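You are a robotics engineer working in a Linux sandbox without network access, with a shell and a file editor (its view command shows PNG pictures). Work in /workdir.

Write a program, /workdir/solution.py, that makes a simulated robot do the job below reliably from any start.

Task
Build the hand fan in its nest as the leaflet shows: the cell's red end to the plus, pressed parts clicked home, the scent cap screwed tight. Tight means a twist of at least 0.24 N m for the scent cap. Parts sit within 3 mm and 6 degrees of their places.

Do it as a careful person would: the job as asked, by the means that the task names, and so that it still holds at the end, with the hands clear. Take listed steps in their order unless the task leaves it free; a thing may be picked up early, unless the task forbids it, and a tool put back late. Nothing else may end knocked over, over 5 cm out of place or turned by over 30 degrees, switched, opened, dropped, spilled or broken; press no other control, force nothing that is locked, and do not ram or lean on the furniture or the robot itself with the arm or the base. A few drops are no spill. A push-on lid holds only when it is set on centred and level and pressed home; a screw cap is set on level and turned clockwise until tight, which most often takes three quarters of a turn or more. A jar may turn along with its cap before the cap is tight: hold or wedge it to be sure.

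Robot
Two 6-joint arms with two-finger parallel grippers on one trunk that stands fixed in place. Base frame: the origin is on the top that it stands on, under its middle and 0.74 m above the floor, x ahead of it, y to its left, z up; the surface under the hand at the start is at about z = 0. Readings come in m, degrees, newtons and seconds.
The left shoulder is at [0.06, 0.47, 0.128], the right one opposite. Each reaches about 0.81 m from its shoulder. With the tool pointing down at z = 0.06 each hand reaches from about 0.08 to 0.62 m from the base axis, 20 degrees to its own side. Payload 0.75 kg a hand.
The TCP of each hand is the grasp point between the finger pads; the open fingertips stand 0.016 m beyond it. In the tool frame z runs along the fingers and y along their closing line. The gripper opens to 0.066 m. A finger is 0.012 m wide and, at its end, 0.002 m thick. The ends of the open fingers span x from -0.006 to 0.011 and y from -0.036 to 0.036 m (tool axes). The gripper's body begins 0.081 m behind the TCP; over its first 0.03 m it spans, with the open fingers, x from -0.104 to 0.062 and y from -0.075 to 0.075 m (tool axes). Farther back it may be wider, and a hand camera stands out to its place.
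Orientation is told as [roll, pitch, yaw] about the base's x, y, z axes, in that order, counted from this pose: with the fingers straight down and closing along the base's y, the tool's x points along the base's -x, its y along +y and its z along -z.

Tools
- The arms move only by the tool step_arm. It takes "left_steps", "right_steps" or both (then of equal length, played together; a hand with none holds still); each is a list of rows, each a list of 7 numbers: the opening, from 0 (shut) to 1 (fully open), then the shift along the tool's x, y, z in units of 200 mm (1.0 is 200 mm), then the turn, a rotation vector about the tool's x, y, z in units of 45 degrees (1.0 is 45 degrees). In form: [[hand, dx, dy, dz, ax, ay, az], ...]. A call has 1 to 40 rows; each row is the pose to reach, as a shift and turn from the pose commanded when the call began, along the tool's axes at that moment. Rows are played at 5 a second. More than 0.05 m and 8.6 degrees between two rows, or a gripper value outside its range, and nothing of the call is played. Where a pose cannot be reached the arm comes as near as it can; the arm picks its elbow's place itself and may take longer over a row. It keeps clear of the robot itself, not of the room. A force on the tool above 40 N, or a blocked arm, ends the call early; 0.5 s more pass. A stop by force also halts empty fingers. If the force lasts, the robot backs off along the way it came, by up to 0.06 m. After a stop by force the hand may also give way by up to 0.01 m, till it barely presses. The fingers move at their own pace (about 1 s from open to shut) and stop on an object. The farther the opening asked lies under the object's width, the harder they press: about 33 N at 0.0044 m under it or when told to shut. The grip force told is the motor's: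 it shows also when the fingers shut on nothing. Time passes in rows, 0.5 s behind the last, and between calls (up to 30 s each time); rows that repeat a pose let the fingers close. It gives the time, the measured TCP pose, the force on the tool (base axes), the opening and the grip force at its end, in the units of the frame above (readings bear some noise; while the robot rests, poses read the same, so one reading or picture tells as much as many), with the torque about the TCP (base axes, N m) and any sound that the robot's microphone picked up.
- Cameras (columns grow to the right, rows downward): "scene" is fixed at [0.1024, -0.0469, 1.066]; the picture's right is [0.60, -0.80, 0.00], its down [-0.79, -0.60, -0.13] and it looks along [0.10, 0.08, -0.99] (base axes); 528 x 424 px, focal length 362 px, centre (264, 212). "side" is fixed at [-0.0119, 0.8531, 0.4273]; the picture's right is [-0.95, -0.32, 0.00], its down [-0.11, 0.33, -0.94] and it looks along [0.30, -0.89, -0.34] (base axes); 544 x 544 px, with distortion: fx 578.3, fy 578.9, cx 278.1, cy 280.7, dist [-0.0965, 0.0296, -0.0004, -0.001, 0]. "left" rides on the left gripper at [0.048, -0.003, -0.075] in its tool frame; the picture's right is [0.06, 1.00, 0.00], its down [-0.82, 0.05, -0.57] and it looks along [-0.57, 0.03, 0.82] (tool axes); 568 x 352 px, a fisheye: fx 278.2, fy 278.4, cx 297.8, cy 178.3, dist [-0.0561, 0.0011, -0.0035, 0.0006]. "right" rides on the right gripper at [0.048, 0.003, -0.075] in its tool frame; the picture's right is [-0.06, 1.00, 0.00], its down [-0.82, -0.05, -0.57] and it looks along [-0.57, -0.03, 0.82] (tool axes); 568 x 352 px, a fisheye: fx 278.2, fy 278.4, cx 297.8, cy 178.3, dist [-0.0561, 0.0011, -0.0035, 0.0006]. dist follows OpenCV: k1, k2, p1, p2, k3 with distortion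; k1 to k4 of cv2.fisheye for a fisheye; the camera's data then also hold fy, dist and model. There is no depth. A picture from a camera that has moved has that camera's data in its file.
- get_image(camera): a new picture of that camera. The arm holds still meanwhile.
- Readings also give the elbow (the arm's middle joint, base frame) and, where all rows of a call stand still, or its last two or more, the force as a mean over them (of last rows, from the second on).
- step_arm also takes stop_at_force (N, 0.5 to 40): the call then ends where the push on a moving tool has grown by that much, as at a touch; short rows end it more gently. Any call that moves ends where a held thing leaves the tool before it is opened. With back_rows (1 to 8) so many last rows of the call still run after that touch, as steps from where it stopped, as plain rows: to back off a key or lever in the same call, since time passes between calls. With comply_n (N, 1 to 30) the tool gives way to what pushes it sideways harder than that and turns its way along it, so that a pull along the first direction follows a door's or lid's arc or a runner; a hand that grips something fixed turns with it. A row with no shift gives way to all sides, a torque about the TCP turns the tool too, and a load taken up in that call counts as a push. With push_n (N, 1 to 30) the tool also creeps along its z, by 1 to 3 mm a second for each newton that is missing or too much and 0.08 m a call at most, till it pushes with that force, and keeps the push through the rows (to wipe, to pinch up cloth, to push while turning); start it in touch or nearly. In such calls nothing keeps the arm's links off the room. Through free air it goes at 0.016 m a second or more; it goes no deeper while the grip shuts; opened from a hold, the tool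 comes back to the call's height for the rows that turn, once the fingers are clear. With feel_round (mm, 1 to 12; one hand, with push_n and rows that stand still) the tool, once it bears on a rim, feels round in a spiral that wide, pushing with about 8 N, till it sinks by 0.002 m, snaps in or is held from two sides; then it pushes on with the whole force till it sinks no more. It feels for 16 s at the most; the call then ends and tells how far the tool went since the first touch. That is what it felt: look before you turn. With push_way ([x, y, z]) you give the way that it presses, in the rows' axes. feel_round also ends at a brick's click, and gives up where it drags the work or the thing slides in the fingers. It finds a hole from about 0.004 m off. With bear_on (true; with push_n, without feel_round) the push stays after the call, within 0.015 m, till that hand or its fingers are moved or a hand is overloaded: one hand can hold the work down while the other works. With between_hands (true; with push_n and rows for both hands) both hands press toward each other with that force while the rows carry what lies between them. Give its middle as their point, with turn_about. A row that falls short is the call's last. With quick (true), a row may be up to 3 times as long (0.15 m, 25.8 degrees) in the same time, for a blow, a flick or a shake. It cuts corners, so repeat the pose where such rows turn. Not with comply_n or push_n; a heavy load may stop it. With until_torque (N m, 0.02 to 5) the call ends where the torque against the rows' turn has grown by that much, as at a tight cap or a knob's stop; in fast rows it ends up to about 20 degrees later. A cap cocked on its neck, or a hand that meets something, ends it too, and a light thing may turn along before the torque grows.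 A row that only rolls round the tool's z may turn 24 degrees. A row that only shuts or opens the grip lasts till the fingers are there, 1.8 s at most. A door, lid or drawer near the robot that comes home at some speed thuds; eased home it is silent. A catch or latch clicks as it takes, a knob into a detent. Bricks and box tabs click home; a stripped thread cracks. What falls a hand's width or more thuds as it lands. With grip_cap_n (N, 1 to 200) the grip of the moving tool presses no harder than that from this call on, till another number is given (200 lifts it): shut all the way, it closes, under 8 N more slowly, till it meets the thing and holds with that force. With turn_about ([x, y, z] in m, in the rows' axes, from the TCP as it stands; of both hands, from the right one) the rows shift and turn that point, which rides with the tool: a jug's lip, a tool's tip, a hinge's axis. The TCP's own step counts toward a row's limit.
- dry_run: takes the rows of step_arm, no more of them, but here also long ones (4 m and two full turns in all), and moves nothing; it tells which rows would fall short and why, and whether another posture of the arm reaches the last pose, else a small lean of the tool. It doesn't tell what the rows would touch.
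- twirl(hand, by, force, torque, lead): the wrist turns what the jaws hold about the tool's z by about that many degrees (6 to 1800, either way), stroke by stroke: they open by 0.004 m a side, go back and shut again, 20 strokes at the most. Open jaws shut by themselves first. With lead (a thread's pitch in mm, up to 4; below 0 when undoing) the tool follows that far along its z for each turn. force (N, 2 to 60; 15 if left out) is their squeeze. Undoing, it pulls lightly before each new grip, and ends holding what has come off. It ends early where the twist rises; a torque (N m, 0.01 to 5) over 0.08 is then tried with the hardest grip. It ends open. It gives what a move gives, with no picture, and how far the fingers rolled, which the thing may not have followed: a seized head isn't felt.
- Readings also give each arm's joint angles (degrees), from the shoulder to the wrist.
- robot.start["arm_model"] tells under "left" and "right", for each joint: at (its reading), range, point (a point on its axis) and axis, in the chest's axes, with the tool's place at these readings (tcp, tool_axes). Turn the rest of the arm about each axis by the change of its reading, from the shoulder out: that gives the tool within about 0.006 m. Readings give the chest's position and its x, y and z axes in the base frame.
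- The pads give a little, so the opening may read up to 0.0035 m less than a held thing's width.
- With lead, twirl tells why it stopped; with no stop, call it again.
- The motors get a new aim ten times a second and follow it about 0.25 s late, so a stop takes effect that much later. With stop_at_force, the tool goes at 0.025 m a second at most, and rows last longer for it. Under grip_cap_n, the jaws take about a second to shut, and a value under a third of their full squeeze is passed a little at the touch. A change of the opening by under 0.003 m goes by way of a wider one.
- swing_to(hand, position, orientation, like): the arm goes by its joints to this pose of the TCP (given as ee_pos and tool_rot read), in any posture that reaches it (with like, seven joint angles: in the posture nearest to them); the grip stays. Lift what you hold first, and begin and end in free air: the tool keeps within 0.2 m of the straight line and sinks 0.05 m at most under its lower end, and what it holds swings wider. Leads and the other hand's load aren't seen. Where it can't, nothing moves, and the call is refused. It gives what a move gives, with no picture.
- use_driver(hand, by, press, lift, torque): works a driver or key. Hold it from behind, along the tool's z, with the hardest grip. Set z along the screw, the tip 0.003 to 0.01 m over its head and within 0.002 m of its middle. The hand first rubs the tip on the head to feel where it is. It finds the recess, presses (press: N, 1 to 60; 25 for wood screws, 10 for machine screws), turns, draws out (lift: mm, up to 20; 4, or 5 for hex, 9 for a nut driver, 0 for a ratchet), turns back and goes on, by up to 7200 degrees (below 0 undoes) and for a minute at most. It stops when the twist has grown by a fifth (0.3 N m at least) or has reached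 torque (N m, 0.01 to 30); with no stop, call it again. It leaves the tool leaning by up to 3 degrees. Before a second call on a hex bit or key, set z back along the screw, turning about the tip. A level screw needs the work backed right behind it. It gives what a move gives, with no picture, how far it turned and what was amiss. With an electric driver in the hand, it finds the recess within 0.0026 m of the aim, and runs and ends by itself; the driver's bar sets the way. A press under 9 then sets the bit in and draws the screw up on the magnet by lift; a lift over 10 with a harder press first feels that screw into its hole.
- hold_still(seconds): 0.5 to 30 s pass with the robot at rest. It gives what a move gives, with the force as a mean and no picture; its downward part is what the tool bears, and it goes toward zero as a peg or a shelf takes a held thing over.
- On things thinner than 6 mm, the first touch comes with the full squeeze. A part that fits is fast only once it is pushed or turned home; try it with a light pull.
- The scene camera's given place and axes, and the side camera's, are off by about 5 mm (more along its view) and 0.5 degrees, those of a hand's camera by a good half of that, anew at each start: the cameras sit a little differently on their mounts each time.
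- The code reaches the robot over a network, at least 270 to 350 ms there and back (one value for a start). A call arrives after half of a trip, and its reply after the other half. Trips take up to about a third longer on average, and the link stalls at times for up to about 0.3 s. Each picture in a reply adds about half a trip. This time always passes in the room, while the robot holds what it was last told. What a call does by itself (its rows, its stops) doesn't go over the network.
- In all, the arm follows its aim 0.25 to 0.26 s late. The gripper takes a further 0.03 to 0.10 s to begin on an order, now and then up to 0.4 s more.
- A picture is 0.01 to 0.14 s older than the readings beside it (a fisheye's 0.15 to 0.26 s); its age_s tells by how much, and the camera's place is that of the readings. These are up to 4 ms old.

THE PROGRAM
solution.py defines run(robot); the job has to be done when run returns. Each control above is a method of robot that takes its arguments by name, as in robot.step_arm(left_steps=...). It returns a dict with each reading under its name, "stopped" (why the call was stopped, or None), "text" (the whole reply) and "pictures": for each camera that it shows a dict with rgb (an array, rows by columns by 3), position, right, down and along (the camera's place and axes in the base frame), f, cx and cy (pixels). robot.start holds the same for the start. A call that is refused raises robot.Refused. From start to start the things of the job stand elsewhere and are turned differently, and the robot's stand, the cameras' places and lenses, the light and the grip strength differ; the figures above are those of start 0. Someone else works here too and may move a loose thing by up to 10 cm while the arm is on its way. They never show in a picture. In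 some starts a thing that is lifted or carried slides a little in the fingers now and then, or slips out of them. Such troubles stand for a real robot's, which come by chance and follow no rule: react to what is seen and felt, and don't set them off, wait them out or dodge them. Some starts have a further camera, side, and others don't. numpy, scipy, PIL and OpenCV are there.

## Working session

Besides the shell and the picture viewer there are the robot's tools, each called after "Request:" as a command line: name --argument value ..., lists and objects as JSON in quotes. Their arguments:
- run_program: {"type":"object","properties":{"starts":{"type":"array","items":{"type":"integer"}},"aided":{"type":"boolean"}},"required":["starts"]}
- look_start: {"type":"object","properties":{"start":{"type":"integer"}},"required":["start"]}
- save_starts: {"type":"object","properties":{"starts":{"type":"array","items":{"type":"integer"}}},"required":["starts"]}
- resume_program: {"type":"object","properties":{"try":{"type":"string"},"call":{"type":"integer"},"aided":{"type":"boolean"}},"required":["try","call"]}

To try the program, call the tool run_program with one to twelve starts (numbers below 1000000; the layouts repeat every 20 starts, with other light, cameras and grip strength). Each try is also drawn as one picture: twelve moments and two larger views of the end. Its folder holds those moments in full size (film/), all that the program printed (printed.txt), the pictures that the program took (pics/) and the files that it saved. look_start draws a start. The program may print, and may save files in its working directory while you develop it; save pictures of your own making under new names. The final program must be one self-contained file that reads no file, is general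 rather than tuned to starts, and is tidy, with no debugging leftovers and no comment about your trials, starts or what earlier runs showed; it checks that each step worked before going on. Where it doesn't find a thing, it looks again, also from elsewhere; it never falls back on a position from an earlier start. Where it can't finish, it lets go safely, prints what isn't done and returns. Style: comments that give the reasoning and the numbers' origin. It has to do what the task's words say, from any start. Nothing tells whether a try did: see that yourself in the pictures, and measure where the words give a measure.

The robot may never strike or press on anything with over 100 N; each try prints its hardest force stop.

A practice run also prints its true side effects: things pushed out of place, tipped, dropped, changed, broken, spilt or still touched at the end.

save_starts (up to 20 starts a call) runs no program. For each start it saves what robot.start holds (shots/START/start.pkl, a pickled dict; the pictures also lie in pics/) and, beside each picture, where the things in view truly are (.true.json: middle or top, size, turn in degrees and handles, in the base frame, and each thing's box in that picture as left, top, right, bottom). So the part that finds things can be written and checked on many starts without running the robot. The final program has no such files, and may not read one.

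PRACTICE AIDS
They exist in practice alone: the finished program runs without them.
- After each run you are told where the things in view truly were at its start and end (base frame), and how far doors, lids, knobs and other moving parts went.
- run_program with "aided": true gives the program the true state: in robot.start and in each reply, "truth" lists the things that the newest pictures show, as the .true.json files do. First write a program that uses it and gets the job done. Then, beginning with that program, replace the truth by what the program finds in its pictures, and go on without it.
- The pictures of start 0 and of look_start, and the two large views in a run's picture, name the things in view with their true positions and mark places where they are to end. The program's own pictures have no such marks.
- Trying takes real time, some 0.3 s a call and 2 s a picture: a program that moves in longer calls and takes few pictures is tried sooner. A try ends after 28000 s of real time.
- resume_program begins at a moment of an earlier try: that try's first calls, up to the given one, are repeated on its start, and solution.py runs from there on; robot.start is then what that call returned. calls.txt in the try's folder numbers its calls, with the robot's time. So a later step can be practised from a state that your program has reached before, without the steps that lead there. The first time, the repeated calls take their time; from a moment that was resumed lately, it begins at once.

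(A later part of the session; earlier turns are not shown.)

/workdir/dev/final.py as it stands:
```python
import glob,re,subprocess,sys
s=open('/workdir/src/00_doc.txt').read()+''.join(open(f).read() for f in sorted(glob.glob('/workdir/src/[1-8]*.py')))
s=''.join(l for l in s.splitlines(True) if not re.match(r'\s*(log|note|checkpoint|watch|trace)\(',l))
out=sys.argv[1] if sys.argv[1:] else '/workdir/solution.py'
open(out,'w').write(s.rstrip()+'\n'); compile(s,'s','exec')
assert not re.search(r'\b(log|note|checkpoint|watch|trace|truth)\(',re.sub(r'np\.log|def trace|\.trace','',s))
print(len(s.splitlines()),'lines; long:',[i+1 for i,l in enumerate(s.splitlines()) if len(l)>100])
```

```bash
cd /workdir; cat src/70_handling.py
```

```text
# --------------------------------------------------------------------------------------
# Choosing a hand and a grasp.
# --------------------------------------------------------------------------------------

# Leaning the fingers lengthens the reach. The steepest leans stand up a part that is on its side.
LEANS = np.radians([0, 10, -10, 20, -20, 30, -30, 40, -40, 50])


def alike(one, other):
    gap = to_twist(inverse(one) @ other)
    return np.linalg.norm(gap[:3]) < 14 and np.linalg.norm(gap[3:]) < 15 * DEG


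def grasp_costs(arm, part, place, lean, obstacles):
    """For each way to hold a part at `place`: the arm's strain and the hand's want of room."""
    floor, costs = min(place[2, 3], apply(place, part.points)[:, 2].min()), []
    for yaw in part.grip_yaws:
        grasp = part.grasp(yaw, lean)
        tool, width = place @ grasp, part.width_in(grasp)
        fingers = apply(tool, finger_points(width + 8))
        cost = strain(arm, tool) if fingers[:, 2].min() > floor - 1 else np.inf
        if cost < np.inf:
            room = min(clearance(fingers, obstacles), body_room(tool, obstacles) - 15)
            cost += np.inf if room < -1.5 else (max(0, 8 - room) / 5) ** 2
            cost += (4 * tool[2, 1]) ** 2 + 3 * (width != part.breadth)  # best level and across
            cost += 3 * sum(alike(tool, other) for other in part.botched)
        costs.append(cost)
    return np.array(costs)


def best_move(site, part, source, target, arms):
    """The cheapest (cost, arm, grasp, target) to take a part from a pose (None: any) to another."""
    obstacles, best = site.obstacles(without=part), (np.inf, None, None, None)
    for lean, arm in itertools.product(LEANS, arms):
        base = (lean / (15 * DEG)) ** 2
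        if base >= best[0]:
            break
        picks = (0 * part.grip_yaws if source is None
                 else grasp_costs(arm, part, source, lean, obstacles))
        if base + picks.min() >= best[0]:
            continue
        drops = grasp_costs(arm, part, target, lean, obstacles)
        i, j = (picks.argmin(), drops.argmin()) if part.round else [(picks + drops).argmin()] * 2
        if base + picks[i] + drops[j] < best[0]:
            turned = target @ level(yaw=part.grip_yaws[j] - part.grip_yaws[i])
            best = base + picks[i] + drops[j], arm, part.grasp(part.grip_yaws[i], lean), turned
    return best


def free_spots(site, part, near):
    """Bare places for a part in the middle of the bench, the nearest to all of `near` first."""
    obstacles = site.obstacles(without=part)
    spots = [level(x, y) for x in range(140, 400, 30) for y in range(-300, 301, 30)]
    # Close to the robot's own pole a hand has little room, so those places come late.
    spots.sort(key=lambda spot: max(np.linalg.norm(spot[:2, 3] - point[:2]) for point in near)
               + 3 * max(0, 255 - np.linalg.norm(spot[:2, 3])))
    for spot, yaw in itertools.product(spots, [0] if part.round else np.radians([90, 270, 180, 0])):
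        if clearance(apply(spot @ level(yaw=yaw), part.points), obstacles) > 25:
            yield spot @ level(yaw=yaw)


def plan(site, part):
    """The arm, grasp and target of the next move, and whether that move seats the part."""
    seat = site.work_place() @ shifted(part.seat, z=part.entry / 2)
    direct = best_move(site, part, part.place, seat, site.arms)
    ideal = best_move(site, part, None, seat, site.arms)
    log("  plan", direct[0], ideal[0])
    if ideal[1] is None:
        raise Interrupted("neither hand can reach its seat")
    if direct[1] is None or part.astray or part.width_in(direct[2]) != part.breadth:
        direct = np.inf, None, None, None
    if direct[0] < ideal[0] + 1.5:
        return (*direct[1:], True)
    # A part that is astray or awkward to reach is first laid where the better hand can take it.
    best = direct[0] - 1, *direct[1:], True
    shoulders = [arm.chain.shoulder for arm in (ideal[1], site.arms[int(part.place[1, 3] < 0)])]
    for spot in itertools.islice(free_spots(site, part, shoulders), 16):
        first = best_move(site, part, part.place, spot, site.arms)
        cost = first[0] / 4 + best_move(site, part, spot, seat, [ideal[1]])[0]
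        if cost < best[0]:
            best = cost, *first[1:], False
        if best[0] < ideal[0] + 0.7:
            break
    if best[0] == np.inf:
        raise Interrupted("neither hand can reach it")
    return best[1:]


# --------------------------------------------------------------------------------------
# Taking up and laying down.
# --------------------------------------------------------------------------------------

GRIP = 25  # N; firm enough to push a part home with, and gentle on the plastic


def measure(site, arm, part, reach):
    """Where a part lies, seen from where the hand is now; None if it is not about its place."""
    view, screens = look(arm), [(site.work(), site.work_place())]
    if part.astray:  # known in every direction, but only to a few millimetres
        search = spread(2.5, 2.5, 2, 3), 6, (0.0,), (-6, -3, 0, 3, 6)
    else:
        search = spread(6, 1.5, 0.7, 6), reach, part.yaws(8) if reach > 20 else (0.0,)
    fit = find(view, part.shape, part.place, *search, screens=screens)
    note(part.name, arm, view, part.shape, fit, part.place)
    if fit.support < 0.55:
        return None
    place = view.camera @ fit.place
    if part.mark is not None and reach > 20 and not part.astray:  # it may be the wrong way round
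        place = place @ turned_right(part, [(view, fit.place)])
        place = find(view, part.shape, place, spread(2, 1, 0.5, 2), screens=screens).place
        place = view.camera @ place
    return place


def grips(arm, part):
    """Whether the shut fingers stand at the part's width; the pads give by up to 3.5 mm."""
    return -4 < arm.width - part.width < 2


def close_on(arm, part, goal, opening, force):
    """Grip a part. The hand may jump as the fingers start; then they open and try again."""
    for _ in range(3):
        arm.jaws(0.0, grip_cap_n=force)
        log("  miss", arm.miss(goal), "width", arm.width, arm.squeeze)
        if not grips(arm, part):
            raise Interrupted("the fingers did not close on it")
        if np.abs(arm.miss(goal)).max() < 2.3:
            return
        arm.jaws(opening)
        arm.settle(goal, 0.9, 0.7)
    raise Interrupted("the hand does not keep still")


def above(tool, height):
    """The pose, drawn back along the steepest line that is square to the fingers' closing line."""
    closing = tool[:3, 1]
    return shifted(tool, *height * unit((0, 0, 1) - closing * closing[2]))


def pick(site, arm, part, grasp):
    """Close in on a part, looking twice on the way, and take it up."""
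    obstacles = site.obstacles(without=part)
    part.width, part.missed = part.width_in(grasp), part.place

    def room(spare):  # on either side of a finger: toward the part, and toward its neighbours
        fingers = apply(part.place @ grasp, finger_points(part.width + spare))
        return min(spare / 2, clearance(fingers, obstacles) + 1)
    opening = arm.opening = part.width + max((16, 12, 9, 6), key=room)
    part.botched.append(part.place @ grasp)  # until it has worked
    travel(site, arm, above(part.place @ grasp, max(part.top - part.grip[2] + 18, 38)))
    for reach, height, slack in ((24, part.top - part.grip[2] + 5, 1.4), (5, 0, 0.9)):
        before, part.place = part.place, measure(site, arm, part, reach)
        if part.place is None:
            raise Interrupted("it is no longer where it was")
        if part.round:  # keep the hand's turn, whichever way the part's own x axis points now
            grasp = level(yaw=yaw_of(inverse(part.place) @ before)) @ grasp
        if not alike(part.place @ grasp, part.botched[-1]):  # the room for the hand is not known
            part.botched.pop()
            part.missed = None
            raise Interrupted("it has been moved")
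        goal = above(part.place @ grasp, height)
        arm.slide(goal)
        if not arm.settle(goal, slack, 0.75 * slack):
            raise Interrupted("the hand does not get to it")
    close_on(arm, part, goal, opening, GRIP)
    if site.is_fast(part):
        raise Interrupted("it has clicked home under the fingers")
    held = inverse(arm.tool()) @ part.place
    part.botched.pop()
    part.origin, part.place = None if part.astray else part.place, None
    arm.load = part, shifted(held, y=-apply(held, part.grip)[1])  # the fingers have centred it
    arm.slide(shifted(arm.tool(), z=15))
    if not part.astray:
        check_load(arm, look(arm), spread(0.6, 0.4, 1, 2))


def held_as_seen(arm, view, covariance):
    """The held part's pose in the tool frame, and how far that is from what was assumed."""
    part, held = arm.load
    if not grips(arm, part):
        raise Interrupted("it has slipped out of the fingers")
    prior = inverse(arm.mount) @ held
    fits = [(view.refine(part.shape, prior @ level(z=z), prior @ level(z=z * (z < -3)), covariance,
                         reaches=(3, 3, 2, 2)), z) for z in (0, -2.5, 2.5, -5, 5, -7.5)]
    # A slide has to fit clearly better than none.
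    fit, _ = max(fits, key=lambda pair: pair[0].support - 0.015 * abs(pair[1]))
    note(part.name + " held", arm, view, part.shape, fit, arm.tool() @ held)
    if fit.support < 0.33:  # the fingers' shade takes up to half of the edges
        raise Interrupted("it has turned in the fingers")
    seen = arm.mount @ fit.place
    return seen, np.linalg.norm(apply(seen, part.grip) - apply(held, part.grip))


def check_load(arm, view, covariance):
    """Measure the held part. One that has slid far is held too near its top to be pressed home."""
    held, slide = held_as_seen(arm, view, covariance)
    arm.load = arm.load[0], held
    if slide > 3:
        raise Interrupted("it has slid in the fingers")


def let_go(arm, part):
    """Take the pressure off, open just enough, and rise clear of the part."""
    arm.load = None
    arm.slide(shifted(arm.tool(), z=-0.2), 0)
    arm.jaws(part.width + 7)
    arm.slide(shifted(arm.tool(), z=part.top - part.grip[2] + 10), 0)


def put_down(site, arm, spot, doubt=3):
    """Set the load down, feeling for the bench: it may hang up to `doubt` mm lower than thought."""
    part, held = arm.load
    doubt += 6 * part.astray
    goal = spot @ inverse(held)
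    travel(site, arm, shifted(goal, z=doubt + 12))
    arm.slide(shifted(goal, z=doubt + 2), 0)
    height = arm.bear_down(goal, 4, -8)
    log("  down", height)
    if height > doubt + 7:  # far from the nest, the readings of the height err by up to 7 mm
        raise Interrupted("something is in the way on the bench")
    part.place, part.astray, part.missed = spot, False, None
    let_go(arm, part)


def put_back(site, arm):
    """Lay the load where it came from, or else on any free spot that the hand can get to."""
    part, held = arm.load
    spots = free_spots(site, part, [arm.chain.shoulder, arm.tool()[:3, 3]])
    for spot in itertools.chain([] if part.origin is None else [part.origin], spots):
        if part.round:
            spot = spot @ level(yaw=yaw_of(inverse(spot) @ arm.tool() @ held))
        for turn in (0, 45, -45, 90, -90, 135, -135, 180) if part.round else (0,):
            goal = spot @ level(yaw=turn * DEG) @ inverse(held)
            if can_go(site, arm, goal):
                return put_down(site, arm, goal @ held, doubt=20)
    raise Interrupted("there is no room to lay it down")


def can_go(site, arm, goal):
    if strain(arm, goal) == np.inf or body_room(goal, site.obstacles()) < 10:
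        return False
    try:
        return bool(route(arm, shifted(goal, z=28), site.obstacles()))
    except Interrupted:
        return False


# --------------------------------------------------------------------------------------
# Seating a part.
# --------------------------------------------------------------------------------------

# Where to try a part, in mm from the measured seat; the tightest fit takes about 0.8 mm of error.
PECKS = [[(0, 0), (0, 0), (x, y), (-x, -y), (-y, x), (y, -x)]
         for x, y in ((1, 0), (1.2, 1.2), (2, 0))]


def lifted_clear(site, arm, goal):
    """The pose, raised until the hand and its load are 8 mm clear of everything."""
    points, obstacles = hand_points(arm), site.obstacles()
    for _ in range(10):
        if clearance(apply(goal, points), obstacles) < 8:
            goal = shifted(goal, z=5)
    return goal


def see_work(site, view, screens=()):
    """The work's pose as the arm that took the picture has it in its present posture."""
    fit = find(view, site.work(), site.work_place(), spread(2, 1.5, 0.5, 0.5), 5, screens=screens)
    note("work", view.owner, view, site.work(), fit, site.work_place())
    if fit.support < 0.35:
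        raise Interrupted("the work is not as it should be")
    if site.parts[0].fitted:
        note_plus(site, view, fit.place)
    return view.camera @ fit.place


def aim(site, arm, target):
    """Measure the held part over the bare mat, then its seat; returns the tool's goal.

    None if the part has moved in the fingers between the two.
    """
    part, held = arm.load
    hover = shifted(target @ inverse(held), z=part.entry / 2 + 10)
    obstacles, out = site.obstacles(), 65 + min(part.radius, 35)

    def bother(shift):
        under = apply(shifted(target, *shift), part.points) * (1, 1, 0)
        return (strain(arm, shifted(hover, *shift)) + np.linalg.norm(shift) / 60
                + apart(shifted(hover, *shift), arm.tool()) / 100
                - min(clearance(under, obstacles), 25) / 12)
    shifts = [(-back, side * (out + more)) for back in (0, 40, 80) for more in (0, 30)
              for side in (1, -1)]
    travel(site, arm, lifted_clear(site, arm, shifted(hover, *min(shifts, key=bother))))
    check_load(arm, look(arm), spread(0.7, 1.5, 1, 1))
    _, held = arm.load
    hover = shifted(target @ inverse(held), z=part.entry / 2 + 10)
    if part.radius > 30:  # it would hide its own seat
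        aside = 60 * hover[:3, 1] * np.sign(hover[:3, 1] @ (arm.chain.shoulder - hover[:3, 3]))
        hover = lifted_clear(site, arm, shifted(hover, *aside))
    travel(site, arm, hover)
    view = look(arm)
    if held_as_seen(arm, view, spread(0.7, 1.5, 1, 1))[1] > 1.8:
        return None
    target = see_work(site, view, [(part.shape, arm.tool() @ held)]) @ part.seat
    if part.round:
        target = target @ level(yaw=yaw_of(inverse(target) @ arm.tool() @ held))
    goal = target @ inverse(held)
    if part.radius > 30:
        travel(site, arm, shifted(goal, z=part.entry + 8))
    return goal


def height_over(arm, goal):
    return -arm.miss(goal, arm.load[1][:3, 3])[2]


def engage(arm, goal, offsets):
    """Lower the part onto its seat again and again, a little off each time, till it sinks in.

    Returns the force that it took; None if it does not go in.
    """
    part, held = arm.load
    for offset in offsets:
        aimed_at = shifted(goal, *offset)
        arm.slide(shifted(aimed_at, z=part.entry + 2.5), 0)
        arm.settle(shifted(aimed_at, z=part.entry + 2.5), 0.45, 0.8, held[:3, 3])
        log("  peck", offset, -arm.miss(goal, held[:3, 3]))
        force, height = 0, height_over(arm, goal)
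        while force <= 6:
            arm.slide(shifted(aimed_at, z=height - 2), force)
            before, height = height, height_over(arm, goal)
            log("    F", force, -arm.miss(goal, held[:3, 3]), arm.force, arm.clicks)
            if height < part.entry - 2.5 or arm.last_heard("snap"):
                return force
            force += 2 * (before - height < 0.6)
    return None


def press(arm, goal, force):
    """Push on, harder whenever the part stops; tells whether it is as far in as it should be."""
    part, _ = arm.load
    force, height = max(force, 2), height_over(arm, goal)
    most, engaged = 22 if part.clicks else max(force, 4), shifted(arm.tool(), z=-height)
    while force <= most and height > -4 and not arm.last_heard("snap"):
        if height < part.drop:
            return True
        arm.slide(shifted(engaged, z=height - 1.2), force)
        before, height = height, height_over(arm, goal)
        log("    press", force, -arm.miss(goal, arm.load[1][:3, 3]), arm.force, arm.clicks)
        if height > part.entry - 0.5 and not arm.last_heard("snap"):  # it has jumped out again
            return False
        force += 2 * (before - height < 0.6)
    return arm.last_heard("snap") or not part.clicks


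def push_home(arm, part, place):
    """Press on a part that lies in its seat with the fingertips, till it clicks."""
    rotation = arm.tool()[:3, :3]
    corner = FINGERTIP - (np.clip(50 * rotation[2, 0], -5, 5), 0, 0)  # the lower one, if they lean
    goal = pose(rotation, apply(place, (0, 0, part.face)) - rotation @ corner)
    above = shifted(goal, z=part.top - part.face + 6)
    arm.slide(above)
    arm.jaws(8)  # astride the motor's shaft, and still within the grille's neck
    arm.settle(above, 0.8, 1.5)
    arm.bear_down(goal, 22, -5, lambda: arm.last_heard("snap"))
    log("  push", -arm.miss(goal), arm.force, arm.clicks)
    arm.slide(shifted(arm.tool(), z=part.top - part.face + 12), 0)


def inspect(site, arm, part, goal, held):
    """See that a part which has been let go is in its seat; returns the seat as this arm has it."""
    # One view tells the height to about 3 mm; a part that sits on a rim is 5 mm high or askew.
    # One that clicks need only be centred and level, as the click will tell the rest.
    highest = part.entry + 2 if part.clicks else 3.5
    part.inspected = True
    for aside, up in ((0, 30), (20, 40), (-20, 40)):
        arm.slide(lifted_clear(site, arm, shifted(goal @ level(y=aside), z=up)))
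        view = look(arm)
        work = see_work(site, view, [(part.shape, goal @ held)])
        seat, yaws = work @ part.seat, part.yaws(8) if part.round else (0,)
        fit = find(view, part.shape, seat, spread(1, 3, 2, 2), 3, yaws, (-3, 0, 3, 6),
                   [(site.work(), work)])
        note("seated", arm, view, part.shape, fit, seat)
        off = inverse(seat) @ view.camera @ fit.place
        part.place = site.work_place() @ part.seat @ off if fit.support > 0.5 else None
        if (part.place is not None and np.hypot(*off[:2, 3]) < 3.3 and -4.5 < off[2, 3] < highest
                and tilt_of(off) < 5 * DEG):
            return seat
    raise Interrupted("it is not home")


def finish(site, arm, part, goal, held):
    """Check a part that has been let go, and press it home if it has yet to click."""
    seat = goal @ held if part.fitted else inspect(site, arm, part, goal, held)
    for _ in range(3):
        if part.clicks and not arm.last_heard("snap"):
            push_home(arm, part, seat)
    if part.clicks and not site.is_fast(part):
        raise Interrupted("it does not click")
    part.place, part.fitted = None, True
    if part.clicks and arm.last_heard("pop"):
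        site.faults.append(f"pressing home what has come loose under the {part.name}")


def revisit(site, part):
    """Go back to a part that has left the fingers at its seat, and may well have dropped in."""
    lift = part.entry / 2
    seat = site.work_place() @ shifted(part.seat, z=lift)
    _, arm, grasp, target = best_move(site, part, None, seat, site.arms)
    part.inspected = True
    if arm is None:
        raise Interrupted("neither hand can reach its seat")
    park(site, site.other(arm))
    arm.opening, goal = part.width + 7, shifted(target @ grasp, z=-lift)
    travel(site, arm, lifted_clear(site, arm, shifted(goal, z=40)))
    finish(site, arm, part, goal, inverse(grasp))


def note_plus(site, view, shell):
    """Compare the floor under the cell's two ends: the plus label is red."""
    cell = next(part for part in site.parts if part.name == "short cell")
    patch = np.array([(9 + x, y, -2.2) for x in (-4, 4) for y in (-4, 4)])  # round the white cross
    ends = apply(shell @ cell.seat, [patch, patch * (-1, 1, 1)])
    if cell.place is not None and view.shows(ends).all():  # in hand, its own red would mislead
        here, there = view.tints(ends)[..., 0].mean(1)
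        log("  plus", here, there)
        if abs(here - LILAC[0]) < 0.3 and there > 1.3:  # the label reads 1.5 to 1.8
            cell.seat = cell.seat @ level(yaw=np.pi)


def seat_part(site, arm, target):
    """Put the held part into its seat, let go, and see that it is home."""
    part, _ = arm.load
    try:
        for offsets in PECKS:
            goal = aim(site, arm, target)
            if goal is not None:
                held, force = arm.load[1], engage(arm, goal, offsets)
                if force is not None and press(arm, goal, force):
                    break
                arm.slide(shifted(goal, z=part.entry + 10), 0)
        else:
            raise Interrupted("it does not go into its seat")
    finally:
        if site.is_fast(part):  # it must not be lifted again
            part.fitted, arm.load = True, None
    if part is site.parts[-1]:
        part.fitted, arm.load = True, None  # nor must the cap, once it has been turned
        run_down(site, arm, goal, held)
    part.place = None if part.fitted else goal @ held
    part.astray, part.missed = True, goal @ held  # until it is known to be home
    let_go(arm, part)
    finish(site, arm, part, goal, held)
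```

```bash
cd /workdir; cat src/67_stray.py src/75_cap.py src/80_job.py dev/h.py
```

```text
# --------------------------------------------------------------------------------------
# A part that has fallen may lean on something or lie on its side. It is sought in space.
# --------------------------------------------------------------------------------------

def edge_layers(view, slack):
    """For eight directions, how clear an edge with that normal lies within `slack` px."""
    blurred = cv2.GaussianBlur(view.image, (0, 0), 0.9)
    dx, dy = (cv2.Sobel(blurred, cv2.CV_32F, *order) / 8 for order in ((1, 0), (0, 1)))
    full = np.sqrt((dx ** 2 + dy ** 2).sum(2)) + 1e-6
    for angle in np.arange(8) * np.pi / 8:
        share = np.linalg.norm(dx * np.cos(angle) + dy * np.sin(angle), axis=2) / full
        layer = np.float32(share ** 8 * full / (full + 10) * view.usable)
        yield cv2.blur(cv2.dilate(layer, np.ones((slack, slack))), (slack, slack))


def attitudes(part):
    """Rotations some 12 degrees apart. Only a small part can come to lie on its side."""
    for tilt, yaw in itertools.product(np.radians(range(0, 97 if part.radius < 30 else 49, 12)),
                                       part.yaws(12)):
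        ways = np.linspace(0, 2 * np.pi, int(30 * np.sin(tilt)) + 1, endpoint=False)
        for way in (0.5 * np.pi, -0.5 * np.pi) if part.length else ways:
            yield level(yaw=yaw) @ pose(rotation_of([tilt * np.cos(way), tilt * np.sin(way), 0]))


def guesses(part, views, near, known):
    """Poses within 60 mm of `near` at which a part meets most edges and its own colour.

    What the views show is spread through a block of cells, so that for each attitude a sum of
    shifted slices of the block rates all places at once.
    """
    low, high = part.shape.bounds()
    size = np.linalg.norm(high - low) / 2
    cell = max(1.2, size / 16)
    rim, counts = int(size / cell) + 2, (np.array([120, 120, 80]) / (2 * cell)).astype(int)
    corner = np.r_[near[:2] - 60, 4]
    block = corner + (np.moveaxis(np.indices(2 * counts + 2 * rim), 0, -1) - rim) * cell
    taken = block[..., 2] < -2
    for shape, place in known:
        if clearance(block[::8, ::8, ::8].reshape(-1, 3), [(shape, place)]) < 20:
            gaps = shape.distance(apply(inverse(place), block.reshape(-1, 3)))
            taken |= gaps.reshape(taken.shape) < -1
    colour, layers = -2.0 * np.float32(taken), []
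    for view in views:
        points = np.float32(apply(inverse(view.camera), block))
        pixels = view.lens.project(points)
        colour += likeness(view.tints(points), part.tint) * view.shows(points) / len(views)
        layers.append([sample(layer, pixels) for layer in edge_layers(view, int(2.6 * cell))])
    flesh = np.array(list(itertools.product(*np.linspace(low, high, 13).T)))
    flesh = flesh[part.shape.distance(flesh) < 0]
    flesh = flesh[np.linspace(0, len(flesh) - 1, 23).astype(int)]

    def under(volume, offset):
        x, y, z = np.round(offset / cell).astype(int) + rim
        return volume[x::2, y::2, z::2][:counts[0], :counts[1], :counts[2]]
    found = []
    for attitude in attitudes(part):
        attitude = attitude @ level(*-part.middle)
        merit = 0.25 * sum(under(colour, point) for point in apply(attitude, flesh)) / len(flesh)
        for view, volumes in zip(views, layers):
            place = inverse(view.camera) @ shifted(attitude, *near[:2], 20)
            edges = part.shape.edges_from(inverse(place)[:3, 3])
            edges = edges[::len(edges) // 70 + 1]
            edges = edges[~part.shape.hides(edges[:, :3], inverse(place)[:3, 3])]
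            normals = view.trace(edges, place)[1]
            ways = np.round(np.arctan2(normals[:, 1], normals[:, 0]) * 8 / np.pi).astype(int) % 8
            merit += sum(under(volumes[way], point) for way, point
                         in zip(ways, apply(attitude, edges[:, :3]))) / len(edges) / len(views)
        best = np.unravel_index(merit.argmax(), merit.shape)
        found.append((merit[best], shifted(attitude, *(corner + 2 * cell * np.array(best)))))
    return [place for _, place in sorted(found, key=lambda pair: -pair[0])[:20]]


def agreed(part, views, place, screens):
    """Fit a part in one view after the other; returns the mean support, and the pose."""
    covariance = spread(3, 3, 6, 6)
    for reaches in ((7, 5, 4), (4, 3, 2), (2, 2)):
        supports = []
        for view in views:
            back = inverse(view.camera)
            fit = view.refine(part.shape, back @ place, back @ place, covariance,
                              [(shape, back @ other) for shape, other in screens], reaches)
            place, supports = view.camera @ fit.place, supports + [fit.support]
            covariance = fit.covariance + spread(0.6, 0.6, 0.2 * reaches[0], 0.2 * reaches[0])
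    return np.mean(supports), place


def look_closer(site, part, near):
    """A part's pose from close-ups of the place `near`; None if it is not about there."""
    views = []
    for arm in sorted(site.arms, key=lambda arm: np.linalg.norm(arm.chain.shoulder - near)):
        if len(views) < 3:
            for goal in itertools.islice(viewpoints(site, arm, np.r_[near[:2], 30], 175), 3):
                travel(site, arm, goal)
                views.append(look(arm))
                note("close " + part.name, arm, views[-1], None, None, level(*near))
            park(site, arm)
    if len(views) < 2:
        return None
    work = [(site.work(), site.work_place())]
    known = work + [(other.shape, other.place) for other in site.parts
                    if other.place is not None and other is not part]
    support, place = max((agreed(part, views, guess, work)
                          for guess in guesses(part, views, near, known)), key=lambda pair: pair[0])
    log("  closer", near, "sup %.2f" % support, apply(place, part.middle), "tilt %.0f" % (tilt_of(place) / DEG), truth(arm))
    if support < 0.6:  # other things' edges lend up to so much
        return None
    return place @ turned_right(part, [(view, inverse(view.camera) @ place) for view in views])


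def seek(site, part):
    """Survey the bench. If a part is missing, or seems to lie where it was missed, look closer."""
    bench = take_stock(site, survey(site))
    if part.place is not None and (part.missed is None or apart(part.place, part.missed) > 15):
        return
    hunches = [place for place in (part.place, part.missed) if place is not None][:1]
    hunches += [place for _, place
                in bench.matches(part.shape, bench.likeness(part.tint), part.yaws(10), 2)]
    for hunch in hunches:
        place = look_closer(site, part, apply(hunch, part.middle))
        if place is not None:
            part.astray = place[2, 3] > 5 or tilt_of(place) * part.radius > 2.5
            part.place = place if part.astray else part.laid_flat(place)
            bench.explain(part.shape, part.laid_flat(place))
            site.clutter = [(Clutter(bench), np.eye(4))]
            return


# --------------------------------------------------------------------------------------
# The scent cap.
# --------------------------------------------------------------------------------------

TIGHT = 0.24   # N m, as the task asks
CAP_GRIP = 27  # N; the fingers then slip at 0.3 to 0.45 N m, which spares the thread


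def twist_on(arm, count=1):
    """N m about the vertical against a clockwise turn, from the wrist's last motor alone."""
    axis, readings = arm.tool()[:3, 2], [arm.torque]
    for _ in range(count - 1):
        arm.rest()
        readings.append(arm.torque)
    return np.mean(readings, 0) @ axis / axis[2]


def regrip(arm, cap, at, start, end):
    """Open, go back round the cap and grip it again; returns the wrist's own friction."""
    arm.jaws(cap.width + 11)
    path = [arm.q]
    for angle in np.linspace(start, end + 5, int(abs(end - start) / 7) + 2):
        path.append(arm.near(at(angle), path[-1]))
    arm.follow(path[1:], 0)
    arm.slide(at(end))
    friction = twist_on(arm, 3)
    if not arm.settle(at(end), 0.8, 0.7):
        raise Interrupted("the hand does not get to the cap")
    close_on(arm, cap, at(end), cap.width + 11, CAP_GRIP)
    if arm.last_heard("pop"):  # a jerk has unsnapped the grille: press it home by the cap
        arm.bear_down(at(end), 22, -4)
    return friction


def turn_cap(arm, goal, force=3):
    """Turn at whatever height the cap has come to, bearing down: a pull would unsnap the grille."""
    arm.slide(shifted(goal, z=np.clip(-arm.miss(goal)[2] - 0.3, -2.5, 4)), force)


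def run_down(site, arm, goal, held):
    """Turn the cap that has been set on, stroke by stroke, until it binds."""
    cap, obstacles = site.parts[-1], site.obstacles()

    def at(angle):
        return shifted(goal @ held, z=1.5) @ level(yaw=angle * DEG) @ inverse(held)

    def is_free(angle):
        return strain(arm, at(angle)) < 6 and body_room(at(angle), obstacles) > 15
    low, high = (15 * way * len(list(itertools.takewhile(is_free, way * np.arange(15, 61, 15))))
                 for way in (-1, 1))
    angle, friction, binding = 0, np.inf, 0
    for _ in range(900 // 15):  # the thread is two turns long
        if angle <= low:
            angle, friction = high, regrip(arm, cap, at, angle, high)
        angle -= 15
        turn_cap(arm, at(angle))
        binding = binding + 1 if twist_on(arm) - friction > 0.11 else 0
        log("    turn", _, angle, "%.2f %.2f" % (twist_on(arm), friction), -arm.miss(at(angle)), arm.width, arm.clicks)
        if binding == 4:  # from the first binding to the thread's end it is about 30 degrees
            break


def brace_pose(work, yaw, roll):
    """Shut fingers, leaning far over, with their tips on the near side of the grille.

    They bear 9 mm inside the edge of the shell's foot, so that they cannot tip it.
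    """
    rotation = pointing(yaw, 55 * DEG) @ rotation_of([0, 0, roll])
    rim = apply(work, (0, 0, 44)) - apply(level(yaw=yaw), (26, 0, 0))
    return pose(rotation, rim - rotation @ FINGERTIP)


def face_to_face(site, cap):
    """(turner, its grasp, helper, its yaw and roll) for two hands that lean in from opposite sides.

    At leans of 25 and 55 degrees the hands stay 29 mm apart through a stroke of 40 degrees.
    """
    work, obstacles, choices = site.work_place(), site.obstacles(), []
    for turner, helper in (site.arms, site.arms[::-1]):
        for yaw, roll in itertools.product(np.radians(range(0, 360, 10)), (90 * DEG, -90 * DEG)):
            brace = brace_pose(work, yaw + np.pi, roll)
            cost = strain(helper, brace)
            if cost == np.inf:
                continue
            grasp = cap.grasp(yaw - yaw_of(work), 25 * DEG)
            ends = [work @ cap.seat @ level(yaw=turn * DEG) @ grasp for turn in (-20, 20)]
            room = min(body_room(tool, obstacles) for tool in ends + [brace])
            cost += max(strain(turner, end) for end in ends) + (max(0, 30 - room) / 10) ** 2
            cost += (25 * DEG / helper.posture(brace)[4]) ** 2  # a straight wrist is singular
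            if room > 10:
                choices.append((cost, turner, grasp, helper, yaw + np.pi, roll))
    if not choices or min(choice[0] for choice in choices) == np.inf:
        raise Interrupted("the two hands cannot both get at the cap")
    return min(choices, key=lambda choice: choice[0])[1:]


def hold_grille(site, helper, yaw, roll):
    """Bring the shut fingers down on the grille's rim; returns the pose that they came from."""
    helper.opening = 0.0
    away = shifted(brace_pose(site.work_place(), yaw, roll) @ level(z=-60), z=10)
    travel(site, helper, away)
    brace = brace_pose(see_work(site, look(helper)), yaw, roll)
    helper.slide(shifted(brace, z=6))
    helper.settle(shifted(brace, z=6), 1, 1)
    if abs(helper.bear_down(brace, 18, -6)) > 5:
        raise Interrupted("the other hand does not find the grille's rim")
    log("  helper", -helper.miss(brace), helper.force)
    return away


def stroke(arm, at, move):
    """Turn the hand clockwise through 40 degrees; the mean twist over the last 30 of them."""
    twists = []
    for angle in range(15, -21, -5):
        move(arm, at(angle))
        twists.append(twist_on(arm))
    return np.mean(twists[1:])


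def flick(arm, at):
    """The same stroke in 0.4 s: slipping fast, the pads give about half as much twist again."""
    path = [arm.near(at(angle)) for angle in (0, -20, -20)]
    arm.follow(path, 1, quick=True)


def tighten(site):
    """The grille turns in the shell at about the twist asked for, so the other hand holds it."""
    cap = site.parts[-1]
    turner, grasp, helper, yaw, roll = face_to_face(site, cap)
    log("## tighten", turner.side, np.degrees([yaw, roll]))
    park(site, helper)
    turner.opening = cap.width + 11
    travel(site, turner, shifted(site.work_place() @ cap.seat @ grasp, z=22))
    place = see_work(site, look(turner)) @ cap.seat

    def at(angle):
        return place @ level(yaw=angle * DEG) @ grasp

    def twist():
        regrip(turner, cap, at, -20, 20)
        return stroke(turner, at, lambda arm, goal: arm.slide(goal, 1)) - friction
    turner.slide(at(0))
    turner.slide(at(20))
    friction = stroke(turner, at, Arm.slide)  # with open fingers, the twist read is the wrist's own
    away = hold_grille(site, helper, yaw, roll)
    for _ in range(22):  # enough for the whole thread
        reached = twist()
        log("  stroke", "%.2f %.2f" % (reached, friction), turner.clicks, truth(turner))
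        if reached > 0.18:  # it binds
            break
    for _ in range(3):
        if reached > TIGHT + 0.06:  # by twice the error of the reading
            break
        regrip(turner, cap, at, -20, 20)
        flick(turner, at)
        reached = max(reached, twist())
        log("  stroke after flick", "%.2f %.2f" % (reached, friction), turner.clicks, truth(turner))
    turner.slide(at(-18), 1)  # unwind the wrist
    turner.jaws(cap.width + 11)
    helper.slide(shifted(helper.tool(), z=10), 0)
    helper.slide(away)
    park(site, helper)
    turner.slide(shifted(turner.tool(), z=25), 0)
    log("  end", truth(turner))
    if turner.last_heard("pop"):
        raise Interrupted("the grille has come loose")
    if reached < TIGHT:
        raise Interrupted(f"it took a twist of only about {reached:.2f} N m")
    print(f"The scent cap has taken a twist of {reached:.2f} N m.")
    return True


# --------------------------------------------------------------------------------------
# The job.
# --------------------------------------------------------------------------------------

def recover(site):
    """After a mishap: both hands empty, in free air, and in step with the robot again."""
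    site.in_doubt = True
    for arm in site.arms:
        arm.rest()
        if arm.load is not None and not grips(arm, arm.load[0]):
            part, held = arm.load
            part.missed, arm.load = arm.tool() @ held, None
        if arm.load is None and arm.opening == 0 and arm.width > 2:
            arm.jaws(arm.width + 7)
        if apply(arm.tool(), FINGERTIP)[2] < 90:
            arm.slide(shifted(arm.tool(), z=30), 0)
        if not arm.in_step:
            arm.swing(arm.near(shifted(arm.tool(), z=10)))
        if arm.load is not None:
            put_back(site, arm)
    site.upset = False


def persist(site, name, step, tries):
    """Call `step` until it returns True, and recover from whatever interrupts it."""
    for _ in range(tries):
        try:
            if site.upset:
                recover(site)
            if step(site):
                return True
        except (Interrupted, np.linalg.LinAlgError) as why:
            site.upset = True
            print(f"{name}: {why}")
            log("!!", name, why, truth(site.arms[0]), truth(site.arms[1]), trace(8 * ("get to" in str(why)) or 1))
    return False


def advance(site, part):
    """Take a part one move nearer to its seat; tells whether it is there."""
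    if site.in_work is not part:
        site.in_work = part
        site.clicks.clear()
    if part.fitted or site.is_fast(part):
        part.place, part.fitted = None, True
        return True
    if part.place is None or site.in_doubt:
        seek(site, part)
    last, seat = part.missed if part.place is None else part.place, site.work_place() @ part.seat
    if last is not None and apart(last, seat) < part.entry + 5 and not part.inspected:
        revisit(site, part)
    else:
        part.inspected = False
        carry(site, part)
    return part.fitted


def carry(site, part):
    """Bring a part into its seat, or first to a better place on the bench."""
    if part.place is None:
        raise Interrupted("it is not to be seen")
    arm, grasp, target, final = plan(site, part)
    watch(site)
    log("##", part.name, arm.side, final, "lean", round(tilt_of(grasp @ pose(DOWN)) / DEG), target[:3, 3])
    park(site, site.other(arm))
    pick(site, arm, part, grasp)
    (seat_part if final else put_down)(site, arm, target)


def withdraw(site):
    for arm in site.arms:
        park(site, arm)
    return True


def run(robot):
    site = Site(robot)
    steps = [("finding the nest", set_up, 3)]
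    steps += [(f"fitting the {part.name}", partial(advance, part=part), 12) for part in site.parts]
    steps += [("tightening the scent cap", tighten, 3)]
    while steps and persist(site, *steps[0]):
        steps.pop(0)
        checkpoint(site, "done%d" % (11 - len(steps)))
    site.faults += [name for name, _, _ in steps]
    if not persist(site, "clearing the hands", withdraw, 4):
        site.faults.append("clearing the hands")
    print("Not done: " + ", ".join(site.faults) if site.faults else "The fan is built.")


import pickle, os, time, traceback
VIEWS = []; TRUTH = {}; SITE = []
LOG = open('notes.txt', 'w', buffering=1)
def log(*a): print(*a, file=LOG)
class Counting:
    def __init__(s, robot, n=0):
        s._r, s.n, s.start, s.Refused, s.last = robot, n, robot.start, robot.Refused, []
    def __getattr__(s, k):
        f = getattr(s._r, k)
        def g(**kw):
            s.n += 1
            r = f(**kw)
            if k == 'get_image' and 'truth' in r:
                s.last = r['truth']['things'] if isinstance(r['truth'], dict) else r['truth']
                for t in s.last: TRUTH[t["name"]] = t
            extra = [l for l in r.get("text", "").splitlines() if ": " in l and l.split(":")[0].replace("left_","").replace("right_","") not in KNOWN]
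            if (extra or r.get("stopped")) and k != "get_image": log("   [%d]" % s.n, k, r.get("stopped"), extra)
            return r
        return g
KNOWN = {"left joints allow a turn about the tool's z of","right joints allow a turn about the tool's z of","time","ee_pos","tool_rot","force","torque","width","grasp_force","joint angles","elbow","chest position","chest axes","mean force"}
def brief(t): return "%s %s y%d t%d" % (t["name"][-6:], np.round(np.array(t["centre"]) * 1000).astype(int), t["yaw"], t["tilt"])
def truth(arm):
    if not TRUTH: return ""
    arm.robot.get_image(camera=arm.side)
    todo = [p.name for p in SITE[0].parts if not p.fitted][:1] or ["scent cap", "back grille"]
    return [brief(t) for t in arm.robot.last if t["name"] in todo]
def note(name, arm, view, shape, fit, expected):
    VIEWS.append(dict(name=name, side=arm.side, rgb=view.rgb, lens=view.lens.__dict__, usable=np.packbits(view.usable), camera=view.camera, place=fit and fit.place, q=arm.q.copy(), mount=arm.mount, width=arm.width, expected=expected, call=arm.robot.n, truth=arm.robot.last, tool=arm.tool(), load=arm.load and (arm.load[0].name, arm.load[1]), fitted=[p.fitted for p in SITE[0].parts]))
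    if fit is None: return
    d = to_twist(inverse(expected) @ view.camera @ fit.place) * [1,1,1,57.3,57.3,57.3]
    todo = [p.name for p in SITE[0].parts if not p.fitted][:1]
    log("  v%d %s %s sup %.2f n %d" % (len(VIEWS)-1, arm.side[0], name, fit.support, fit.count), d, *[brief(t) for t in arm.robot.last if t["name"] in todo and name not in ("nest", "work")])
def checkpoint(site, part, **more):
    tag = part if isinstance(part, str) else "done%d" % site.parts.index(part)
    st = dict(arms=[{k: v for k, v in a.__dict__.items() if k not in ("robot", "reply", "chain", "load", "clicks")} for a in site.arms], loads=[a.load and (site.parts.index(a.load[0]), a.load[1]) for a in site.arms],
              parts=[(p.place, p.fitted, p.seat) for p in site.parts], nest=site.nest, start={k: v for k, v in site.arms[0].robot.start.items() if k != "pictures"},
              fixtures=[(type(s).__name__, s.__dict__, p) for s, p in site.fixtures + site.clutter], n=site.arms[0].robot.n, more=more, surveys=site.surveys,
              sightings=[(a.side, q, f.__dict__) for a, q, f in site.sightings])
    pickle.dump(st, open("state_%s.pkl" % tag, "wb")); log("== checkpoint", tag, "call", st["n"])
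def load(robot, path):
    st = pickle.load(open(path, "rb")); r = Counting(robot, st["n"]); r.start = st["start"]
    site = Site(r)
    for a, d, l in zip(site.arms, st["arms"], st["loads"]): a.__dict__.update(d); a.load = l and (site.parts[l[0]], l[1])
    for p, (place, fitted, seat) in zip(site.parts, st["parts"]): p.place, p.fitted = place, fitted
    site.nest, site.surveys, site.fixtures = st["nest"], st["surveys"], []
    for kind, d, p in st["fixtures"]:
        s = object.__new__(globals()[kind]); s.__dict__.update(d); site.fixtures.append((s, p))
    site.sightings = [(site.arms[side == "right"], q, Fit(**f)) for side, q, f in st["sightings"]]
    return site, st["more"]
_init = Site.__init__
def _site_init(self, robot): _init(self, robot); SITE[:] = [self]
Site.__init__ = _site_init
job = run
def run(robot):
    np.set_printoptions(suppress=True, linewidth=190, precision=2, legacy="1.25"); t0 = time.process_time()
    try: main(robot)
    except Exception: log(traceback.format_exc()); print("CRASH", traceback.format_exc()[-300:])
    finally: pickle.dump(VIEWS, open("views.pkl", "wb")); log("cpu", time.process_time() - t0)
TRACE = []
_slide = Arm.slide
def _traced(self, goal, force=None):
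    try: _slide(self, goal, force)
    finally: TRACE.append((self.robot.n, force, -self.miss(goal), self.force.copy(), np.degrees(self.learnt[:3]).ravel()))
Arm.slide = _traced
def trace(n=8):
    for t in TRACE[-n:]: log("      ~", *t)
SEEN = {}
def watch(site):
    if not TRUTH: return
    r = site.arms[0].robot; r.get_image(camera="scene")
    for t in r.last:
        c = np.array(t["centre"]) * 1000; o = SEEN.get(t["name"]); part = [p for p in site.parts if p.name == t["name"]]
        mine = part and getattr(part[0], "origin", None) is not getattr(part[0], "_seen", None)
        if part: part[0]._seen = part[0].origin
        if o is not None and not mine and "long" not in t["name"] and (np.abs(c - o[0]).max() > 1.5 + 1.5 * bool(part) or abs(t["tilt"] - o[1]) > 2): log("!m", t["name"], o[0], "->", c, "tilt", t["tilt"])
        SEEN[t["name"]] = c, t["tilt"]
Arm.force = property(lambda s: np.array(s.reply.get(s.side + "_mean force", s.reply[s.side + "_force"])))
Arm.squeeze = property(lambda s: s.reply[s.side + "_grasp_force"])
_take = take_picture
def take_picture(arm):
    v = _take(arm); v.owner = arm; return v
```

```bash
cd /workdir; python3 dev/final.py; grep -n '!!' runs/058_start1{35,40,43}/notes.txt | cut -c1-220; echo; sed -n '/## front shell/,/checkpoint done0/p' runs/058_start140/notes.txt | cut -c1-170 | head -90; cat tmp/room.py; cat tmp/v3.py
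```

```text
2273 lines; long: []
runs/058_start135/notes.txt:135:!! fitting the power key the work is not as it should be   None
runs/058_start135/notes.txt:160:!! fitting the power key neither hand can reach it   None
runs/058_start135/notes.txt:185:!! fitting the power key neither hand can reach it   None
runs/058_start135/notes.txt:209:!! fitting the power key neither hand can reach it   None
runs/058_start135/notes.txt:233:!! fitting the power key neither hand can reach it   None
runs/058_start135/notes.txt:257:!! fitting the power key neither hand can reach it   None
runs/058_start135/notes.txt:281:!! fitting the power key neither hand can reach it   None
runs/058_start135/notes.txt:305:!! fitting the power key neither hand can reach it   None
runs/058_start135/notes.txt:333:!! fitting the power key neither hand can reach it   None
runs/058_start135/notes.txt:357:!! fitting the power key neither hand can reach it   None
runs/058_start135/notes.txt:381:!! fitting the power key neither hand can reach it   None
runs/058_start135/notes.txt:409:!! fitting the power key neither hand can reach it   None
runs/058_start140/notes.txt:72:!! fitting the front shell it is not home   None
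runs/058_start140/notes.txt:156:!! fitting the five-blade impeller a pose is out of reach   None
runs/058_start143/notes.txt:368:!! fitting the scent cap the hand does not get to the cap   None

## front shell left False lean 0 [230. -60.   0.]
  v22 l front shell sup 0.93 n 578 [-0.53  0.17  1.17 -0.07 -0.07  0.09]
  v23 l front shell sup 0.91 n 586 [ 0.19  0.37 -0.07  0.07  0.06 -0.02]
  miss [ 0.91 -0.76  1.54] width 41.099999999999994 21.6
  v24 l front shell held sup 0.88 n 474 [ 0.14  0.26 -0.14  0.08 -0.08  0.2 ]
  down 0.24680531636637681
  plan 1.098543412223818 1.0133423511245476
## front shell right True lean 10 [448.02 -10.3   15.  ]
  v25 r front shell sup 0.93 n 575 [-1.63 -0.4   0.19 -0.23  0.08 -0.01]
  v26 r front shell sup 0.88 n 570 [ 0.06 -0.06  0.13 -0.02 -0.04 -0.02]
  miss [-0.2   0.02  0.91] width 40.800000000000004 21.6
  v27 r front shell held sup 0.82 n 453 [ 0.24 -0.03  0.05 -0.04 -0.17  0.04]
  v28 r front shell held sup 0.80 n 455 [-0.07  0.   -0.03 -0.04  0.09  0.  ]
  v29 r front shell held sup 0.82 n 455 [-0.12 -0.02 -0.1   0.15  0.16 -0.08]
  v30 r work sup 0.97 n 37 [ 5.42 -0.66  0.69  0.14  0.04 -0.09]
  peck (0, 0) [-0.62  0.23 12.97]
    F 0 [-0.7  -1.05  9.19] [-2.6 -3.2  2. ] []
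    F 0 [ 0.17 -0.04  9.16] [-1.4 -0.3  3.1] []
    F 2 [-0.12  0.29  6.23] [1.8 3.8 6.8] []
    press 2 [-0.57  0.21  4.84] [-4.1 -4.6  6.3] []
    press 2 [-0.47  0.31  4.85] [ 4.9  6.8 10.9] []
    press 4 [-0.38  0.31  4.95] [ 3.6  5.  14.3] []
  v31 r work sup 0.77 n 78 [ 6.74 -0.53 -0.19 -0.37 -0.04  0.02]
  v32 r seated sup 0.91 n 561 [-0.74  0.1   8.49  0.32 -2.97 -0.1 ]
  v33 r work sup 0.76 n 123 [ 0.37 -1.06  0.12 -0.03 -0.12  0.02]
  v34 r seated sup 0.89 n 507 [ 5.66  0.24  8.34 -0.43 -2.79 -0.11]
  v35 r work sup 0.73 n 118 [-0.19 -0.84  0.04 -0.02 -0.12 -0.06]
  v36 r seated sup 0.89 n 475 [ 5.99  0.29  8.26  0.14 -2.73 -0.07]
      ~ 153 None [-0.02  0.6  -0.69] [ 8.6 13.3  0.5] [-0.01 -0.09 -0.02  0.16  0.04  0.17]
!! fitting the front shell it is not home   None
   found front shell (array([454.01, -10.02]), 0)
      motor merit 0.84 [ 310.  -192.5] [0.18 0.18]
      motor merit 0.77 [422.5 172.5] [0.82 0.88]
   found motor (array([418.61, 172.73]), 0)
      five-blade impeller merit 0.60 [367.9 265.4] [1.   0.96]
   found five-blade impeller (array([365.05, 264.03]), -6)
      power key merit 0.76 [ 275.56 -137.28] [1.   0.74]
   found power key (array([ 274.66, -138.74]), 0)
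      mark speed board [-0.07  0.34  0.07  0.01]
      speed board merit 0.54 [258.04  18.74] [0.79 0.78]
      mark speed board [ 0.59 -0.02  0.06 -0.2 ]
   found speed board (array([256.73,  22.03]), -108)
      mark short cell [-0.01  1.55]
      short cell merit 0.69 [319.34 144.76] [0.82 0.92]
      mark short cell [ 1.71 -0.01]
   found short cell (array([318.23, 147.09]), -28)
      mark handle cover [-0.59  0.13]
      handle cover merit 0.81 [ 465. -125.] [0.91 0.95]
      mark handle cover [ 0.81 -0.6 ]
   found handle cover (array([ 462.28, -124.87]), 9)
      speed wheel merit 0.89 [ 227.52 -314.97] [0.87 0.8 ]
   found speed wheel (array([ 227.82, -315.01]), 1)
      back grille merit 0.75 [ 470.  -227.5] [0.93 0.95]
   found back grille (array([ 470.32, -227.24]), 0)
      scent pad merit 0.79 [353.33 -74.17] [0.92 0.95]
   found scent pad (array([352.36, -73.28]), 0)
      scent cap merit 0.89 [ 310.  -192.5] [1. 1.]
   found scent cap (array([ 310.12, -190.79]), 0)
  closer [400.81  -9.88  32.74] sup 0.88 [401.05 -10.21  32.72] tilt 3 
  plan 1.2973845503889803 1.0133423511245476
## front shell right False lean 10 [ 140. -300.    0.]
  v54 r front shell sup 0.88 n 564 [-0.01 -0.4  -0.24 -0.37  0.04 -0.01]
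  v55 r front shell sup 0.90 n 540 [ 0.52 -0.09  0.29  0.01 -0.   -0.05]
  miss [-0.13  0.29  3.04] width 41.0 23.1
  miss [ 0.14 -0.1  -3.04] width 41.0 22.0
  miss [0.65 1.53 0.25] width 41.099999999999994 23.0
  down -2.9803426000333033
  plan 1.1994094139693043 1.0133423511245476
## front shell right True lean 10 [448.02 -10.3   15.  ]
  v56 r front shell sup 0.94 n 551 [-0.08 -1.17  1.25  0.15 -0.14 -0.54]
  v57 r front shell sup 0.93 n 533 [-0.17 -0.02 -0.1  -0.11  0.   -0.01]
  miss [-0.58 -0.59 -0.68] width 40.800000000000004 22.2
  v58 r front shell held sup 0.91 n 480 [ 0.68  0.07  0.34  0.14 -0.21 -0.01]
  v59 r front shell held sup 0.93 n 476 [-0.04 -0.03  0.01 -0.01  0.02 -0.  ]
  v60 r front shell held sup 0.92 n 478 [-0.04 -0.   -0.1  -0.03  0.04  0.01]
  v61 r work sup 0.75 n 124 [ 0.11 -0.58  0.46  0.28 -0.29 -0.46]
  peck (0, 0) [-0.74 -0.65 11.52]
    F 0 [-0.31  0.16 10.85] [0.8 2.5 2.8] []
    F 0 [-0.3   0.19  9.86] [1.8 3.3 1.3] []
    F 0 [0.13 0.5  9.09] [-1.2 -0.7  1.6] []
    F 0 [-0.16  0.19  7.37] [1.3 3.2 2.4] []
    press 2 [-0.04 -0.79  3.6 ] [-1.7 -3.   1.8] []
    press 2 [-0.53 -0.76  1.89] [-0.3  1.   3.3] []
    press 2 [-0.28 -0.54  0.45] [3.4 6.2 7. ] []
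    press 2 [-0.26 -0.4   0.46] [3.9 5.7 6.8] []
    press 4 [-0.03 -0.26  0.6 ] [1.5 2.1 7.8] []
  v62 r work sup 0.87 n 114 [-0.08 -0.45 -0.33 -0.14  0.08 -0.07]
  v63 r seated sup 0.92 n 545 [-0.29 -0.29  1.48  0.08 -0.1  -0.24]
== checkpoint done0 call 294
exec(open('/workdir/dev/lib.py').read())
def dense(width):
    sections = ((16, -2.0, 9.5, 0, 2.2), (-15, -13, 15, 3, 15.3))
    c=np.array([[(x,y,z) for x in np.linspace(x0,x1,14) for y in (y0,y1)] for z,x0,x1,y0,y1 in sections])
    return np.vstack(both_fingers(np.linspace(c[0],c[1],32).reshape(-1,3),width))
site=state('058_start135','done-1')
for k,p in enumerate(site.parts):
    for j,q in enumerate(site.parts): q.fitted=j<k
    obs=[(site.work(),np.eye(4))]
    for lean in (0,10,20) if 'key' in p.name else (10,):
        row=[]
        for yaw in (np.radians(range(0,360,10)) if 'key' in p.name else p.grip_yaws):
            tool=p.seat@p.grasp(yaw,lean*DEG); w=p.width_in(p.grasp(yaw,0))
            m=next((e for e in np.arange(0,20,.5) if clearance(apply(tool,dense(w+e)),obs)<0),20)
            row.append('%d:%g(%.1f)'%(yaw/DEG+.5,m,clearance(apply(shifted(tool,z=p.entry/2),finger_points(w+8)),obs)))
        print(p.name,lean,' '.join(row))
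for r in sorted(glob.glob('/workdir/runs/058*')):
    V=views(os.path.basename(r)); print(r[-3:],[(next(p.name for p,f in zip(site.parts,v.fitted) if not f)[-3:],round(yaw_of(v.tool@pose(DOWN))/DEG),round(v.width,1)) for v in V if v.name=='seated'])
exec(open('/workdir/dev/lib.py').read())
V=views('058_start133'); key=PARTS['power key']; ims=[]
G=[[V[j] for j in range(i,i+3)] for i in range(1,len(V)-2) if V[i].name.startswith('close') and not V[i-1].name.startswith('close')]
pickle.dump([[dict(rgb=v.rgb,lens=v.lens.__dict__,usable=np.packbits(v.usable),camera=v.camera,expected=v.expected,name=v.name,fitted=v.fitted,truth=[]) for v in g] for g in G],open('/workdir/tmp/key_side.pkl','wb'))
for vs in G[:6]:
    near=vs[0].expected[:3,3]; R=[]
    for tilt in (62,90):
        for way in range(0,360,20):
            att=pose(rotation_of(tilt*DEG*np.array([np.cos(way*DEG),np.sin(way*DEG),0])))@level(*-key.middle)
            pl=shifted(att,*near[:2],7.5); F=[]
            for v in vs:
                back=inverse(v.camera)
                F.append(max((v.refine(key.shape,back@shifted(pl,x,y),back@shifted(pl,x,y),spread(3,3,5,5)) for x in (-6,-2,2,6) for y in (-6,-2,2,6)),key=lambda f:f.support))
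            R.append((np.mean([f.support for f in F]),tilt,way,F))
    R.sort(key=lambda r:-r[0]); s,tilt,way,F=R[0]
    print([(round(r[0],2),r[1],r[2]) for r in R[:4]],[apply(v.camera@f.place,key.middle).round(1) for v,f in zip(vs,F)],'agreed %.2f'%agreed(key,vs,vs[0].camera@F[0].place,[])[0])
    print('   guesses',[round(tilt_of(g)/DEG) for g in guesses(key,vs,near,[])])
    ims+=[label(overlay(v,[(key.shape,f.place)],None,200),'%.2f'%f.support) for v,f in zip(vs,F)]
sheet(ims,6)
```

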